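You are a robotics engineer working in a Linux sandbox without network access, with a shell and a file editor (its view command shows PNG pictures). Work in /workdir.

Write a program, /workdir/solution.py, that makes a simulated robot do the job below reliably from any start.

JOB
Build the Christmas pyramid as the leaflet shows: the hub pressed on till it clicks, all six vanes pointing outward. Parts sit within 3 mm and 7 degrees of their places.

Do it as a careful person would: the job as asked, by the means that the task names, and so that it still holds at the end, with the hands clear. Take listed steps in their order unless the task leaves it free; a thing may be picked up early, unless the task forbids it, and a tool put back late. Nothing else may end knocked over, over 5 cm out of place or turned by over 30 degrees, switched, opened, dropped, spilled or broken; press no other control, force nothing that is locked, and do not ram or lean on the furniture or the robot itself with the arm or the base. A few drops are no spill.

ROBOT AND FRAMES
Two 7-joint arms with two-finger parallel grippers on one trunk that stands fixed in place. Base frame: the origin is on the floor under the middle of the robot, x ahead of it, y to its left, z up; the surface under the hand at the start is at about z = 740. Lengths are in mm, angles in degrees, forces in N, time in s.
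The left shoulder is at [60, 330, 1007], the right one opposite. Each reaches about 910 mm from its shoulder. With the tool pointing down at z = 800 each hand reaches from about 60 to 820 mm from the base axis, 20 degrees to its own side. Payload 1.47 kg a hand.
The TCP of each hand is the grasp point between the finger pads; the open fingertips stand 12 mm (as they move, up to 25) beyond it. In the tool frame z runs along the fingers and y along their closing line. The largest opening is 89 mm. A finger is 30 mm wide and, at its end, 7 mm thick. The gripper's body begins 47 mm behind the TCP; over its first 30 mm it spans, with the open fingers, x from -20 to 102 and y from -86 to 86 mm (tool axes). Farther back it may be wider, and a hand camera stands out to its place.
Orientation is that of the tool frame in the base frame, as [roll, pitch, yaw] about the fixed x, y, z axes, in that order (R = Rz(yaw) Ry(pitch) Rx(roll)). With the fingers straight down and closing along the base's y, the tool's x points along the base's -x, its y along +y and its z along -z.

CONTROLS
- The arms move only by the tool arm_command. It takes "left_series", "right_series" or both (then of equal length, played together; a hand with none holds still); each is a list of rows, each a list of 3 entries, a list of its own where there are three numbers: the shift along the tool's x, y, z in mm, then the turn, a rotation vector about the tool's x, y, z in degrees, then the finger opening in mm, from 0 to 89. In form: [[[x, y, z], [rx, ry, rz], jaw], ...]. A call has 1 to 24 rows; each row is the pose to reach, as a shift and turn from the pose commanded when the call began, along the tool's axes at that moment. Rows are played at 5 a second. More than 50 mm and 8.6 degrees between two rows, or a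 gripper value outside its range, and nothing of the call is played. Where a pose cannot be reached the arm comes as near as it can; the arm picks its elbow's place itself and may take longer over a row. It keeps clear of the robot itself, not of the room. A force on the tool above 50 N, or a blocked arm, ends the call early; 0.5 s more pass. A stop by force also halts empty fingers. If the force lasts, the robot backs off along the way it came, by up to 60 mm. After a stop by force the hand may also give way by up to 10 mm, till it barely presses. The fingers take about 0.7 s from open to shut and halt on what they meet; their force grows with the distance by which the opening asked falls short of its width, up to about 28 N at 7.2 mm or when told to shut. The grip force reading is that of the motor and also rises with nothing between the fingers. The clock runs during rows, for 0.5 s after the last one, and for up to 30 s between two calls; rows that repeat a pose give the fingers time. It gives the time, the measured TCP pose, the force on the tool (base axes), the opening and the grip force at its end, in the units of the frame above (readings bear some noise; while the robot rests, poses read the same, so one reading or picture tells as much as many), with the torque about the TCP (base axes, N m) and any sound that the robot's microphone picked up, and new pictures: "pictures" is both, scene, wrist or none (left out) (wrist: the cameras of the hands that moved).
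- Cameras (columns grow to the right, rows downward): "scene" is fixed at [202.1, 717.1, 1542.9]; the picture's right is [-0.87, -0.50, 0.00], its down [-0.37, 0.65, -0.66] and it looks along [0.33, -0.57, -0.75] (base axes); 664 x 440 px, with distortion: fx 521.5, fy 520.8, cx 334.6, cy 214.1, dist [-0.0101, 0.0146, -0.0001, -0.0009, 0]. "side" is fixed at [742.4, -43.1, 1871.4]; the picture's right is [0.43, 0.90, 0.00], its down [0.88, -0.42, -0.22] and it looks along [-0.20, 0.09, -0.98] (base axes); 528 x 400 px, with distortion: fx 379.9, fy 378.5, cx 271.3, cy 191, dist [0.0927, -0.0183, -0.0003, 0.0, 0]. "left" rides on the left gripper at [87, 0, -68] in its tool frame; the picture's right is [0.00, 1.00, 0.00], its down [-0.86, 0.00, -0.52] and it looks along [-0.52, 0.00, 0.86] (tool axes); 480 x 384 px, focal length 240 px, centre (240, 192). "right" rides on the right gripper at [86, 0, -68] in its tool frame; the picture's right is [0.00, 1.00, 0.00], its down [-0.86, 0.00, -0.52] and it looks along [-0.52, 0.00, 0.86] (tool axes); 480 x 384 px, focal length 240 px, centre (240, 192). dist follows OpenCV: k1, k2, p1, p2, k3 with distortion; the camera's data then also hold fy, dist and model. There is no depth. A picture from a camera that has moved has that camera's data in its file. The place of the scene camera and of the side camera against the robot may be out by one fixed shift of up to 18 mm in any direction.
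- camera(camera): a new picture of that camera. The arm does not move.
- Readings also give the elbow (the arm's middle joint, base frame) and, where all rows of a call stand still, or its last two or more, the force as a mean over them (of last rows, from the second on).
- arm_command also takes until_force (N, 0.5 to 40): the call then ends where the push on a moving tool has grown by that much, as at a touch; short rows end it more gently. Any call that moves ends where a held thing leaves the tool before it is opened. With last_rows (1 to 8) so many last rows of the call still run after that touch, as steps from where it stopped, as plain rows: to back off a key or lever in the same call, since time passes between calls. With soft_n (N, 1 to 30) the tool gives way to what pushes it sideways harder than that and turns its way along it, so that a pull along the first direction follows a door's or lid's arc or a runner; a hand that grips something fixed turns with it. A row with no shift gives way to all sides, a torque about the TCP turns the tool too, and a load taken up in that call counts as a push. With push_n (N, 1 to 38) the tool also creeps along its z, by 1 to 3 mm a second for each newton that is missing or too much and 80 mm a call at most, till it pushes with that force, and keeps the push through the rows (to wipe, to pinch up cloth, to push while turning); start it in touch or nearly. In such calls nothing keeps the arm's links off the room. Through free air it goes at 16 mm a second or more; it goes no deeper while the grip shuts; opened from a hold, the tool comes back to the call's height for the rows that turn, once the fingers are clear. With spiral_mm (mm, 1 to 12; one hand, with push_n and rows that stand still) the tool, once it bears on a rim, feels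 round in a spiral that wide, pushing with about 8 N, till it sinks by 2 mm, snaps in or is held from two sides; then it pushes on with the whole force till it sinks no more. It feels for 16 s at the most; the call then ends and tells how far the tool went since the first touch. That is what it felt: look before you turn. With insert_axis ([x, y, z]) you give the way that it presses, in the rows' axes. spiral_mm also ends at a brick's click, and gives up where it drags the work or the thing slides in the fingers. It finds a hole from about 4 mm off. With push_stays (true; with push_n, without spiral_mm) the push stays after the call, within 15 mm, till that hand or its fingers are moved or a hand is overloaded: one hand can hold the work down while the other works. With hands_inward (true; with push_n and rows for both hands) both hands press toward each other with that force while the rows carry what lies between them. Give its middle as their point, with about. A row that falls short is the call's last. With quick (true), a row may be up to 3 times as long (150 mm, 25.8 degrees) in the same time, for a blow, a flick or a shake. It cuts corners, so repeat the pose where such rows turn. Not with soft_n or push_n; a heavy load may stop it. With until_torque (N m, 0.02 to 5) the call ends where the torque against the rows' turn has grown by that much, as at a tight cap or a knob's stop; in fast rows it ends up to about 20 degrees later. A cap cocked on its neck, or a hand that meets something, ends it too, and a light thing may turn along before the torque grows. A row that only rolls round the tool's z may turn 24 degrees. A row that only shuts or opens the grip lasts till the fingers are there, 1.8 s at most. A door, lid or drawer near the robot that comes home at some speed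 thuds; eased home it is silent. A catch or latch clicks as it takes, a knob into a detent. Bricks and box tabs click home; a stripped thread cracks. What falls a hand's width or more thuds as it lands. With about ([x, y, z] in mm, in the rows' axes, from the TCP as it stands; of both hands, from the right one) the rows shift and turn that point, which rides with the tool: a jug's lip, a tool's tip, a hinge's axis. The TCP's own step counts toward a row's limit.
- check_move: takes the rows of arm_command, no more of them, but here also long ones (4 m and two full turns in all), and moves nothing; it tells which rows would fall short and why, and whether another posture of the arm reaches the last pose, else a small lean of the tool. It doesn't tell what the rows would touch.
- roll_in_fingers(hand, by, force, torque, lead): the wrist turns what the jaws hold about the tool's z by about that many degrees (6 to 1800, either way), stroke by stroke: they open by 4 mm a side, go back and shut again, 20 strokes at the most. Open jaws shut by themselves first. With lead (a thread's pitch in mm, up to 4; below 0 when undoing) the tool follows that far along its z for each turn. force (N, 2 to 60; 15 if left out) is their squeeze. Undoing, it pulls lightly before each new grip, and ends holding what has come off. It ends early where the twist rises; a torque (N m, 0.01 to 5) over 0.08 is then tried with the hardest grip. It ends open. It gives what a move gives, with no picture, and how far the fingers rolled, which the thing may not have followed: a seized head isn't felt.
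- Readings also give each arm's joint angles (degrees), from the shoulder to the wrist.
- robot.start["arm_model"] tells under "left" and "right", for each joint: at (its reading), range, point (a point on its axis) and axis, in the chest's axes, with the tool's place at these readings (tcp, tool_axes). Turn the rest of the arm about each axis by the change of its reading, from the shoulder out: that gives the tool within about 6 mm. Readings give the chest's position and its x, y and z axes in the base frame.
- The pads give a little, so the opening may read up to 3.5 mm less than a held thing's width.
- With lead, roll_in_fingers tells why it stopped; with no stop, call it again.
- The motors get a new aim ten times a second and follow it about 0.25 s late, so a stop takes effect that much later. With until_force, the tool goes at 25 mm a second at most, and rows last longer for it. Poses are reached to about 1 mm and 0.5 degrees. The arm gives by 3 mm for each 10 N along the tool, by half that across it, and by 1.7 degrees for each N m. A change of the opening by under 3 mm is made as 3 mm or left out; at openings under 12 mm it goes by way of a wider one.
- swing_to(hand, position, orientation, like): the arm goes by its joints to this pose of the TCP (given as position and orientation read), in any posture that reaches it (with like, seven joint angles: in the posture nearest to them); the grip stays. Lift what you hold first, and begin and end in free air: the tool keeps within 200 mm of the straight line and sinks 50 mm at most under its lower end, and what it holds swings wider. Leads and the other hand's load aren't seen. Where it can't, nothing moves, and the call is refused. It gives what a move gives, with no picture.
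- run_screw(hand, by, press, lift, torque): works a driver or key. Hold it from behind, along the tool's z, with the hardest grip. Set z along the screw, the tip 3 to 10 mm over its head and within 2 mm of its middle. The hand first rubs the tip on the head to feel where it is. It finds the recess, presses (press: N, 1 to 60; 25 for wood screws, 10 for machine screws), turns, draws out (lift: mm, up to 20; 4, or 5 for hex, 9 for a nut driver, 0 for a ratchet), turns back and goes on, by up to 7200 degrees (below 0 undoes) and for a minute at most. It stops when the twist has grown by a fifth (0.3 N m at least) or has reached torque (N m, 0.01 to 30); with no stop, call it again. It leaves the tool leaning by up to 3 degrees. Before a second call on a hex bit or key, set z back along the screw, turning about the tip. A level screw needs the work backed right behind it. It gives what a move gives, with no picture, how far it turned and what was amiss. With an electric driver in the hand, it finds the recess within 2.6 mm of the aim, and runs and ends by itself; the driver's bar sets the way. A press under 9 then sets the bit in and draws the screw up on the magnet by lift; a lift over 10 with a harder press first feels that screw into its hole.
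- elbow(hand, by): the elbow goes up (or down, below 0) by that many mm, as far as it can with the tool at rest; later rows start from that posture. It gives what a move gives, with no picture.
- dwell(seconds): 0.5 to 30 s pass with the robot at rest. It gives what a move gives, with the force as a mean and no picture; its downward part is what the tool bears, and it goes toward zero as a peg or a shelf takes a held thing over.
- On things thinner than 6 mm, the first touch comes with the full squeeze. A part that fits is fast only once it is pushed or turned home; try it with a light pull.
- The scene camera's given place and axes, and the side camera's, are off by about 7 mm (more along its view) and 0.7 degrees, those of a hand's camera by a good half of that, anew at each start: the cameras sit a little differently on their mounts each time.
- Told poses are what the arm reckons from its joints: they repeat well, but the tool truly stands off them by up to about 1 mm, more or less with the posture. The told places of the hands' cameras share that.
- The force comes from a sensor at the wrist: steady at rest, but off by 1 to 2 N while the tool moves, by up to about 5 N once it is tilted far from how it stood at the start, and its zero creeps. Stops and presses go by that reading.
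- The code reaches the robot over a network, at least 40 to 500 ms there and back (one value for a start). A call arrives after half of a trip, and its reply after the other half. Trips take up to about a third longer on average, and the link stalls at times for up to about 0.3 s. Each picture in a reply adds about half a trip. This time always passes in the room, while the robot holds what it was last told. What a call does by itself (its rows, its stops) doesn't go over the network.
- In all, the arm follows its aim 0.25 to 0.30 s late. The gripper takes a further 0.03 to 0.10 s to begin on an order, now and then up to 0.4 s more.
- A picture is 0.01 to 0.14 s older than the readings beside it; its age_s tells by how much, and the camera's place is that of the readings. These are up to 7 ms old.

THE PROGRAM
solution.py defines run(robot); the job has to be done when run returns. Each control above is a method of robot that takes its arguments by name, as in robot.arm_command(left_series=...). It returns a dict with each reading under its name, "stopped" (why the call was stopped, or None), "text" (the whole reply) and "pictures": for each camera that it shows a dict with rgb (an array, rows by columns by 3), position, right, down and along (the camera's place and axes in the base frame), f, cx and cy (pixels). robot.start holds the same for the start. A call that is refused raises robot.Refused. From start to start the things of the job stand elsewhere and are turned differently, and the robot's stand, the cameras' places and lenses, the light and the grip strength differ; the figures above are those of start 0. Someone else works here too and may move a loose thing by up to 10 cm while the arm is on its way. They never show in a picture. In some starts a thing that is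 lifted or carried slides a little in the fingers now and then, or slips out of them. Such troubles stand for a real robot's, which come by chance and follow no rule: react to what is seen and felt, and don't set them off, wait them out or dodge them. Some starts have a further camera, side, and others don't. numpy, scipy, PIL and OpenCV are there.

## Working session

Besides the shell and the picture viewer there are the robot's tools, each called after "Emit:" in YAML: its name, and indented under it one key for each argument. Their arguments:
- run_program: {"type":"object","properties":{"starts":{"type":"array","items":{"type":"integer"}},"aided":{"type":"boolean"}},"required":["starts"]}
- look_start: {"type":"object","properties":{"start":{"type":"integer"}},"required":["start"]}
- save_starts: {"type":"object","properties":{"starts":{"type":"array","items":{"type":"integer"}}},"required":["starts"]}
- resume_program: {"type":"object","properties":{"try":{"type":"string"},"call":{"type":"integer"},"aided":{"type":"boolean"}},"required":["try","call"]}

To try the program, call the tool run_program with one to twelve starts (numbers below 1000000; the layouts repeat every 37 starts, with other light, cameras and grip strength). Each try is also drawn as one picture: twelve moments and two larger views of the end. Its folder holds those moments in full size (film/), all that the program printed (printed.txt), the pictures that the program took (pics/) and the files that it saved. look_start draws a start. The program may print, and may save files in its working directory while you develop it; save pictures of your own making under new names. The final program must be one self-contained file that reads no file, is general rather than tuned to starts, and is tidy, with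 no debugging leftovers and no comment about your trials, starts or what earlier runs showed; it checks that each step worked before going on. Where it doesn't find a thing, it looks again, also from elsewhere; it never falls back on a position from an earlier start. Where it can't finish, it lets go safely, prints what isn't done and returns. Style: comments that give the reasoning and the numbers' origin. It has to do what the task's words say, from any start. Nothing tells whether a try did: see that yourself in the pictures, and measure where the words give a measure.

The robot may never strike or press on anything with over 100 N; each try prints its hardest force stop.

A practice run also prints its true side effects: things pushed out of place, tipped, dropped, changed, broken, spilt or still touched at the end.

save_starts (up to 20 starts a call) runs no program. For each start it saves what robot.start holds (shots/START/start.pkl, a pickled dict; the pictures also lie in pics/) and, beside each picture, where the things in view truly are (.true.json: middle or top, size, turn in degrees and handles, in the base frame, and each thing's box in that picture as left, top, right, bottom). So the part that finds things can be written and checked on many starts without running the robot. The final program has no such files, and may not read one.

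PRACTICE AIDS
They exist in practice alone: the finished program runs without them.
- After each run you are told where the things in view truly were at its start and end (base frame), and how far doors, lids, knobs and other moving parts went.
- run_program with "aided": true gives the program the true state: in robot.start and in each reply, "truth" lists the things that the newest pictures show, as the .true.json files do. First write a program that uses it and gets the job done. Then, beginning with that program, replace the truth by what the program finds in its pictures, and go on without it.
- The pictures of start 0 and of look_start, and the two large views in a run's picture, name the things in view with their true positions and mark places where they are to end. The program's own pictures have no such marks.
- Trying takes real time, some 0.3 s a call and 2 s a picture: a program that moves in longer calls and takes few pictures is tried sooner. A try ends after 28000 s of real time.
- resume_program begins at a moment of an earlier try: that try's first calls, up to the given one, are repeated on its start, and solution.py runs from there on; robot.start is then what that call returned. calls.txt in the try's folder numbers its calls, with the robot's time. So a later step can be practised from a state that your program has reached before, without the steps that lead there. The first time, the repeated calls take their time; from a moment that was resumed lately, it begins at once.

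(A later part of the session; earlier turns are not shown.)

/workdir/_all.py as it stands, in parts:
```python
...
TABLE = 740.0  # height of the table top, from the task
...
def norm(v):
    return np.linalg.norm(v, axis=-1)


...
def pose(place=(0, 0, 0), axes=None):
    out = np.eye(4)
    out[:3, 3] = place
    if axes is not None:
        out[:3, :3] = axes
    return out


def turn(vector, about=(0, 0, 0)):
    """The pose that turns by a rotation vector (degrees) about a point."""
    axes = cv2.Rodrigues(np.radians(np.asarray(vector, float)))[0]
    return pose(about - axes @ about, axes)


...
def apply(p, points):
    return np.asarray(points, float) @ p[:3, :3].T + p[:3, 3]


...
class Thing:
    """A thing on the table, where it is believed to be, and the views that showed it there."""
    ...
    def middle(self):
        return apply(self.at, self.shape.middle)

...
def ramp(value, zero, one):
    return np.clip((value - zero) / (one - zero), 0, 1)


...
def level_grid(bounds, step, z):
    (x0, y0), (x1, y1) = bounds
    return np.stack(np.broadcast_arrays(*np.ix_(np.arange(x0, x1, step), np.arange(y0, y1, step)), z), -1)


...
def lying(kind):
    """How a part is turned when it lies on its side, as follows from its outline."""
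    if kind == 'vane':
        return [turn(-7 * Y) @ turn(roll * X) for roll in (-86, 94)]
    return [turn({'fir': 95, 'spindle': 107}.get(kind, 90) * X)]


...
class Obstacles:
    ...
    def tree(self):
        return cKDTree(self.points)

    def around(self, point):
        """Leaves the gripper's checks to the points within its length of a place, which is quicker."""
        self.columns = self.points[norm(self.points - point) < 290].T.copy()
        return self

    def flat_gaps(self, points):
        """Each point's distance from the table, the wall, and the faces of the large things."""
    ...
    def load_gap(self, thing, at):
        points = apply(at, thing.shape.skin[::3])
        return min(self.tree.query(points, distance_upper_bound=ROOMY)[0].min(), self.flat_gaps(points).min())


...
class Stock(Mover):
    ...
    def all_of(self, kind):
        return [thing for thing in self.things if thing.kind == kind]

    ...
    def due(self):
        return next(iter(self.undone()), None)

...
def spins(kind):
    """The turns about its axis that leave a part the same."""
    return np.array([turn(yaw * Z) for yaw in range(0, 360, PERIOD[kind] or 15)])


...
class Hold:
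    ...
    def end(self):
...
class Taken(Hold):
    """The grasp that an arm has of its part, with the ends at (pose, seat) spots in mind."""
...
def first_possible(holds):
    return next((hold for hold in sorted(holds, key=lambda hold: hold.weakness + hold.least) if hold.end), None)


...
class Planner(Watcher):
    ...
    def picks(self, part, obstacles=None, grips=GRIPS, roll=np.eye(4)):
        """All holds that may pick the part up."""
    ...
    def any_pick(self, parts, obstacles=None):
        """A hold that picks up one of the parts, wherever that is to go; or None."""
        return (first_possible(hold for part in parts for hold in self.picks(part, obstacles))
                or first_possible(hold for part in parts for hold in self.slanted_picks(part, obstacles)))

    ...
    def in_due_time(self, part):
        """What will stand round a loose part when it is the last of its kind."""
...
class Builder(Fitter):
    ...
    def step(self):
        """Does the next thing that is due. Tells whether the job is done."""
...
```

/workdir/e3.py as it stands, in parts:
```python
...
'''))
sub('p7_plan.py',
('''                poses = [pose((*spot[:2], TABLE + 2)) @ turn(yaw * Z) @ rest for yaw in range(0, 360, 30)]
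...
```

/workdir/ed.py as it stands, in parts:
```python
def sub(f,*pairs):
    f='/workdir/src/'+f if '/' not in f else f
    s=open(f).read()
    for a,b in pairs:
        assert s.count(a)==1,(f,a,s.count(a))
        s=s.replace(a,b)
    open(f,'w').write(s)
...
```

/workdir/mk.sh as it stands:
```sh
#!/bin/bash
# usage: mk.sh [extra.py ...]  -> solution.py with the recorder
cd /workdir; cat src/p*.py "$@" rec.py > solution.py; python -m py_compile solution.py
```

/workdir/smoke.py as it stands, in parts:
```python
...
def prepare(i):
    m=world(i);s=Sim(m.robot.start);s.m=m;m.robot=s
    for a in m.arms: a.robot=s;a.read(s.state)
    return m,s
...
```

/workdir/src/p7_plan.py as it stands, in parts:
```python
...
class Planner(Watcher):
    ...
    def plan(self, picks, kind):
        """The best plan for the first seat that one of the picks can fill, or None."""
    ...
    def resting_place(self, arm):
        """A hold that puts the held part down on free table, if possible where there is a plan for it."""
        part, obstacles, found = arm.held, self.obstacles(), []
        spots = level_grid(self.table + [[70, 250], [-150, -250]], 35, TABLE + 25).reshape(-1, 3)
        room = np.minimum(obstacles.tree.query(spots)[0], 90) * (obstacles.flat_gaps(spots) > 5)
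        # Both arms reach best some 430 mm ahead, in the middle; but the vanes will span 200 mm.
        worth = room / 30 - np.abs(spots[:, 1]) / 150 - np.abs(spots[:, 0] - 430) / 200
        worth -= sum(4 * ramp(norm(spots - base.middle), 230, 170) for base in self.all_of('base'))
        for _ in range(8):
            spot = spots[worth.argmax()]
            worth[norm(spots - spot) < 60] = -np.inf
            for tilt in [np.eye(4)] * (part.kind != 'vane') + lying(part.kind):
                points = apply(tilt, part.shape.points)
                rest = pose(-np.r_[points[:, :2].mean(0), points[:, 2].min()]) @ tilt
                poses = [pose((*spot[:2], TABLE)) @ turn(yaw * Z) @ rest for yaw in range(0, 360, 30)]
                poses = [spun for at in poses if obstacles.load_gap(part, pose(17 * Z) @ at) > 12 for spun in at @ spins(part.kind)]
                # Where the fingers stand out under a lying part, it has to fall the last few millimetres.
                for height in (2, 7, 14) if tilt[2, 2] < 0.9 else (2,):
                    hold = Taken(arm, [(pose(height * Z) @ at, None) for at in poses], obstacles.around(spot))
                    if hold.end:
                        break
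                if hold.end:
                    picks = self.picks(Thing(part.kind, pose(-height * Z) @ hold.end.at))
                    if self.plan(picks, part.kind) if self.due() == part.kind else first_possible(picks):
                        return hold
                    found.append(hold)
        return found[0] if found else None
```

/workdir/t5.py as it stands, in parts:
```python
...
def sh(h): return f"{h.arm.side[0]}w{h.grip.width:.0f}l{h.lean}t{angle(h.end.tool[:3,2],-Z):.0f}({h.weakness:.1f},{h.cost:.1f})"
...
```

```bash
cd /workdir && export OMP_NUM_THREADS=1 OPENBLAS_NUM_THREADS=1; cat t6.py | head -40; cat dev.py; sed -n 1,30p t5.py
```

```text
from t5 import *
for i in map(int,sys.argv[1:]):
    m=world(i);t0=time.time();o=[]
    if m.missing('base'): print(i,'no base');continue
    for k in range(6):
        h=m.rescue()
        if not h: break
        o.append(f'rescue {h.part.kind} {sh(h)}');m.things.remove(h.part)
    o.append('%.0fs'%(time.time()-t0))
    for kind in ORDER:
        t0=time.time()
        part=Thing(kind,np.eye(4))
        if m.out_of_reach(part):
            s=m.better_stand(part)
            o.append(f'{kind} base {np.round(m.built("base")[0].at[:2,3])} yaw {azimuth(m.built("base")[0].at[:3,0]):.0f} '+(f'drag {np.round(s[1][:2])} {sh(s[0])}' if s else 'NO STAND')+' %.0fs'%(time.time()-t0))
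            if s: b=m.built('base')[0];m.update(b,pose(s[1])@b.at)
        skip(m,kind)
    print(i,' | '.join(o),flush=True)
import glob,os,sys,pickle,time
exec(compile(''.join(open(f).read() for f in sorted(glob.glob('/workdir/src/p*.py'))),'/workdir/_all.py','exec'))
open('/workdir/_all.py','w').write(''.join(open(f).read() for f in sorted(glob.glob('/workdir/src/p*.py'))))
np.set_printoptions(precision=2,suppress=True,linewidth=200)
def told(p):
    C=np.c_[p['right'],p['down'],p['along']];u,_,v=np.linalg.svd(C);return pose(p['position'],u@v)
def draw(view,items,screens=(),sc=3,crop=True,pad=25,size=None):
    P=[]
    for shape,at in items:
        pts,n,c,w=outline(view,shape,at,[*screens,*[i for i in items if i[1] is not at]],3)
        if len(pts): P.append(view.project(apply(at,pts))[0])
    P=np.vstack(P) if P else np.array([[240,192.]])
    lo=np.maximum(P.min(0)-pad,0).astype(int);hi=np.minimum(P.max(0)+pad,view.size).astype(int)
    if not crop: lo,hi=np.array([0,0]),view.size
    if size: sc=min(6,size/max(hi-lo))
    im=cv2.resize(view.rgb[lo[1]:hi[1],lo[0]:hi[0],::-1].astype(np.uint8),None,fx=sc,fy=sc,interpolation=cv2.INTER_CUBIC)
    for u in (P-lo)*sc: cv2.circle(im,tuple(np.round((u-.5)*16).astype(int)),16 if sc>1.5 else 8,(255,0,255),-1,cv2.LINE_AA,4)
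    return im[::-1,::-1].copy()
def sheet(ims,out='/workdir/v/a.png',width=1900,labels=None):
    rows=[[]];w=0
    for k,i in enumerate(ims):
        if labels: i=i.copy();cv2.putText(i,str(labels[k]),(2,12),0,.45,(0,0,0),3);cv2.putText(i,str(labels[k]),(2,12),0,.45,(0,255,255),1)
        if w+i.shape[1]>width and rows[-1]: rows.append([]);w=0
        rows[-1].append(i);w+=i.shape[1]+2
    R=[]
    for r in rows:
        h=max(i.shape[0] for i in r);R.append(np.hstack([cv2.copyMakeBorder(i,0,h-i.shape[0]+2,0,2,0) for i in r]))
    w=max(r.shape[1] for r in R)
    cv2.imwrite(out,np.vstack([cv2.copyMakeBorder(r,0,0,0,w-r.shape[1],0) for r in R]))
def log(*a):
    if VERBOSE: print(*a)
VERBOSE=[]
def show(p): return ''
_time=time
def _sh(h): return f"{h.arm.side[0]}w{h.grip.width:.0f}l{h.lean}t{angle(h.end.tool[:3,2],-Z):.0f}({h.weakness:.1f},{h.cost:.1f})"
from rp import *
from fake import Fake
def world(i):
    run=[r for r in glob.glob('runs/0*') if int(r.split('start')[1])%37==i and os.path.exists(r+'/rec.pkl')][0]
    start=unpack(pickle.load(open(run+'/rec.pkl','rb'))[2]);m=Builder(Fake(start));w=pickle.load(open(f'worlds/{i}.pkl','rb'))
    m.things=[Thing(k,a) for k,a in w['things']];m.table=w['table'];m.lowest=TABLE;m.wall=m.table[1,0]-10
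    for a in m.arms: a.joints=m.home(a)
    return m
def sh(h): return f"{h.arm.side[0]}w{h.grip.width:.0f}l{h.lean}t{angle(h.end.tool[:3,2],-Z):.0f}({h.weakness:.1f},{h.cost:.1f})"
def show(p):
    return f"{p.cost:.1f} "+(sh(p.pick)+'=>' if p.meeting else '')+sh(p.place)
def skip(m,kind):
    while m.free_seats(kind):
        parts=[t for t in m.all_of(kind) if not t.seat];s=m.free_seats(kind)[0]
        if not parts: parts=[Thing(kind,np.eye(4))];m.things+=parts
        parts[0].at=m.seat_pose(s);parts[0].seat=s
if __name__=='__main__':
  for i in map(int,sys.argv[2:]):
    m=world(i)
    for kind in ORDER:
        o=[]
        if kind in sys.argv[1] or sys.argv[1]=='all':
          while m.free_seats(kind):
            parts=[t for t in m.all_of(kind) if not t.seat];t0=time.time()
            if not parts: o.append('MISSING');break
            picks=[h for t in parts for h in m.picks(t)]
            p=m.plan(picks,kind)
            if not p:
                o.append('NONE %.0fs '%(time.time()-t0)+' '.join(f'{np.round(t.middle)} t{t.tilt:.0f} y{t.at[2,1]:.1f} picks {sum(1 for h in picks if h.part is t and h.end)}' for t in parts));break
            o.append(show(p)+' T%.0f %.0fs'%(p.pick.part.tilt,time.time()-t0))
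```

```bash
cd /workdir && export OMP_NUM_THREADS=1 OPENBLAS_NUM_THREADS=1; cat > q3.py <<'E'
from smoke import *
m,s=prepare(16)
dev.log=lambda *a:None
print([(t.kind,np.round(t.middle[:2])) for t in m.things],m.table)
while not any(a.held for a in m.arms): m.step()
arm=[a for a in m.arms if a.held][0];part=arm.held;print(arm.side,part.kind,sh(arm.hold),arm.hold.grip.patch.mean(0),np.round(arm.in_hand,2))
obstacles=m.obstacles()
spots = level_grid(m.table + [[70, 250], [-150, -250]], 35, TABLE + 25).reshape(-1, 3)
room = np.minimum(obstacles.tree.query(spots)[0], 90) * (obstacles.flat_gaps(spots) > 5)
worth = room / 30 - np.abs(spots[:, 1]) / 150 - np.abs(spots[:, 0] - 430) / 200
worth -= sum(4 * ramp(norm(spots - base.middle), 230, 170) for base in m.all_of('base'))
for _ in range(14):
    spot = spots[worth.argmax()];w=worth.max();r=room[worth.argmax()]
    worth[norm(spots - spot) < 60] = -np.inf;o=[]
    for tilt in lying('vane'):
        points = apply(tilt, part.shape.points)
        rest = pose(-np.r_[points[:, :2].mean(0), points[:, 2].min()]) @ tilt
        poses = [pose((*spot[:2], TABLE)) @ turn(yaw * Z) @ rest for yaw in range(0, 360, 30)]
        poses = [spun for at in poses if obstacles.load_gap(part, pose(17 * Z) @ at) > 12 for spun in at @ spins(part.kind)]
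        for height in (2,7,14):
            hold = Taken(arm, [(pose(height * Z) @ at, None) for at in poses], obstacles.around(spot))
            if hold.end: break
        if hold.end:
            laid=Thing('vane',pose(-height*Z)@hold.end.at)
            o.append((len(poses),height,bool(first_possible(m.picks(laid))),bool(m.any_pick([laid],m.in_due_time(laid)))))
        else: o.append((len(poses),None))
    print(np.round(spot[:2]),round(w,1),round(r),o)
E
timeout 550 python q3.py 2>&1 | grep -v -i "gimbal\|self\.\|super"
```

```text
[('leaflet', array([982., -91.])), ('base', array([648., -58.])), ('dark board', array([ 672., -377.])), ('light board', array([614., 199.])), ('spindle', array([669., 369.])), ('hub', array([ 454., -248.])), ('bar', array([460.,  -3.])), ('post', array([620., 140.])), ('post', array([618., 200.])), ('candle', array([510., 137.])), ('candle', array([509., 197.])), ('candle', array([562., 259.])), ('candle', array([507., 257.])), ('fir', array([519.,  54.])), ('fir', array([552., 395.])), ('fir', array([687.,  80.])), ('vane', array([810.,  40.])), ('vane', array([ 820., -100.])), ('vane', array([ 582., -504.])), ('vane', array([ 636., -216.])), ('vane', array([ 765., -515.])), ('vane', array([ 485., -367.]))] [[ 404. -648.]
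 [1100.  544.]]
right vane rw9l-50t36(1.0,1.0) [ 0.   0.1 30.5] [[ 0.   -0.64 -0.77 22.56]
 [-1.    0.   -0.    0.  ]
 [ 0.    0.77 -0.64 49.77]
 [ 0.    0.    0.    1.  ]]
[474.  92.] -0.3 15 [(0, None), (0, None)]
[824.  92.] -0.5 62 [(12, 2, True, False), (12, None)]
[859. 197.] -0.6 85 [(12, None), (12, None)]
[859. 267.] -0.9 90 [(12, None), (12, None)]
[929. 232.] -1.0 90 [(12, None), (12, None)]
[ 509. -293.] -1.1 39 [(4, 7, True, True), (4, None)]
[ 474. -188.] -1.2 32 [(4, 2, True, True), (4, None)]
[474. 162.] -1.3 0 [(0, None), (0, None)]
[ 824. -223.] -1.5 58 [(10, 2, True, True), (9, None)]
[859.  22.] -1.6 31 [(1, None), (1, None)]
[544. 162.] -1.6 0 [(0, None), (0, None)]
[789. 162.] -1.7 35 [(1, None), (1, None)]
[474. 232.] -1.8 0 [(0, None), (0, None)]
[929. -13.] -1.8 22 [(0, None), (0, None)]
```

```bash
cd /workdir && export OMP_NUM_THREADS=1 OPENBLAS_NUM_THREADS=1; cat > e4.py <<'E'
from ed import *
sub('p7_plan.py',
("""        for _ in range(8):
            spot = spots[worth.argmax()]""","""        for _ in range(14):
            spot = spots[worth.argmax()]"""),
("""                    picks = self.picks(Thing(part.kind, pose(-height * Z) @ hold.end.at))
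                    if self.plan(picks, part.kind) if self.due() == part.kind else first_possible(picks):
                        return hold
""","""                    laid = Thing(part.kind, pose(-height * Z) @ hold.end.at)
                    if self.any_pick([laid], self.in_due_time(laid)) and (self.due() != part.kind or self.plan(self.picks(laid), part.kind)):
                        return hold
"""))
E
cat ed.py; python e4.py; sed -i 's/if a.side+._series. in k and a.jaw==0: /if a.side+"_series" in k and a.jaw==0 and (a.held or m.trying): /' smoke.py
(timeout 570 python smoke.py 1 18 > /tmp/s1.txt 2>&1 &) ; timeout 570 python smoke.py 16 2t 2>&1 | grep -v -i "gimbal\|self\.\|super"; cat /tmp/s1.txt | grep -v -i "gimbal\|self\.\|super"
```

```text
def sub(f,*pairs):
    f='/workdir/src/'+f if '/' not in f else f
    s=open(f).read()
    for a,b in pairs:
        assert s.count(a)==1,(f,a,s.count(a))
        s=s.replace(a,b)
    open(f,'w').write(s)
def span(f,a,b,new):
    """replaces from the start of a to the start of b (or the end)"""
    f='/workdir/src/'+f;s=open(f).read();assert s.count(a)==1,(a,s.count(a));i=s.index(a);j=s.index(b,i+1) if b else len(s)
    open(f,'w').write(s[:i]+new+s[j:])
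16 True [] t 1736 cpu 88 rescue vane rw9l-50t36(1.0,1.0) [810.  40. 750.]|  lay_down at [ 509. -245.  750.]|rescue vane rw9l-50t36(1.8,1.0) [ 820. -100.  749.|  lay_down at [ 515. -164.  745.]
2t True [] t 1524 cpu 427 tamp lw15l0t0(0.7,0.0)
1 True [] t 1650 cpu 84 rescue vane rw9l-50t37(1.3,1.6) [873. -43. 751.]|  lay_down at [ 640. -306.  750.]|drag [-90.   0.   0.] rw20l-15t15(0.3,0.9)|search [] [627.5  -40.83 760.9 ]
18 True [] t 1697 cpu 91 rescue vane rw9l-130t44(1.2,2.0) [ 784. -121.  751|  lay_down at [433. -60. 745.]|drag [-45.   0.   0.] lw20l-30t30(0.2,0.8)|search [] [632.62  76.41 760.9 ]
```

```bash
cd /workdir && ./mk.sh && rm -rf /tmp/src_017 && cp -r src /tmp/src_017 && cat rec.py | head -50; cat lg.sh ov.sh
```

```text
# ---- development recorder ----
import pickle as _pickle, time as _time, sys as _sys
np.set_printoptions(precision=2, suppress=True, linewidth=200)
_logf = []
def log(*a):
    if not _logf: _logf.extend([open('log.txt', 'w'), open('states.pkl', 'wb')])
    if not _M: return
    m = _M[-1]; n = getattr(m.robot, 'n', 0)
    print(n, ' '.join(' '.join(str(x) for x in a).split()), file=_logf[0], flush=True)
    _pickle.dump(dict(n=n, label=str(a[0]), things=[(t.kind, t.at, SEATS.index(t.seat) if t.seat else None) for t in m.things], table=m.table,
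                      arms=[(b.mount.at, b.joints, b.at, b.width, m.things.index(b.held) if b.held in m.things else None) for b in m.arms]), _logf[1]); _logf[1].flush()
_M = []
_init = Mover.__init__
def _i(s, robot): _init(s, robot); _M.append(s)
Mover.__init__ = _i
def _sh(h): return f"{h.arm.side[0]}w{h.grip.width:.0f}l{h.lean}t{angle(h.end.tool[:3,2],-Z):.0f}({h.weakness:.1f},{h.cost:.1f})"
def show(p): return f"{p.cost:.1f} "+_sh(p.pick)+('=>' if p.meeting else '-')+_sh(p.place)
class Recorder:
    def __init__(s, robot):
        s.r = robot; s.start = robot.start; s.Refused = robot.Refused; s.f = open('rec.pkl', 'wb'); s.n = 0; s.t = 0
        s.put(('start', {}, robot.start))
    def put(s, x):
        n, k, r = x
        if isinstance(r, dict):
            r = dict(r); r['pictures'] = {c: {**p, 'rgb': cv2.imencode('.png', p['rgb'])[1]} for c, p in (r.get('pictures') or {}).items() if c in ('left', 'right')}
        _pickle.dump((n, k, r, _time.process_time()), s.f); s.f.flush()
    def __getattr__(s, name):
        def call(**k):
            s.n += 1
            try: r = getattr(s.r, name)(**k)
            except s.Refused as e:
                s.put((name, k, str(e))); raise
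            s.t = r.get('t', s.t); s.put((name, k, r)); return r
        return call
_run = run
def run(robot):
    _run(Recorder(robot))
#!/bin/bash
# lg.sh run from to
awk -v a=${2:-0} -v b=${3:-99999} '$1>=a && $1<=b' /workdir/runs/$1/log.txt | grep -v -E "^[0-9]+ \[" | sed -E 's/stopped in row [0-9]+ \((left|right) hand\): the force on the tool changed.*/touch/' | cut -c1-130
#!/bin/bash
# overview of a run: steps and mishaps
for r in "$@"; do echo "== $r"; grep -E "^[0-9]+ (spindle|fir|post|bar|candle|hub|vane) t=|MISHAP|SLID|lower to|lay_down|seated merit" runs/$r/log.txt | sed -E 's/^([0-9]+) (spindle|fir|post|bar|candle|hub|vane) t=.*(=>).*/\1:\2=>/; s/^([0-9]+) (spindle|fir|post|bar|candle|hub|vane) t=.*/\1:\2/; s/.*lower to.*/./; s/.*SLID.*/S/; s/.*seated merit ([0-9.]+).*/(\1)/; s/^([0-9]+) MISHAP (the )?/\1![/; s/(\![^|]*)$/\1]/; s/.*lay_down.*/LAY/' | tr '\n' ' ' | sed -E 's/\. /./g' | cut -c1-${W:-700}; echo; done
```

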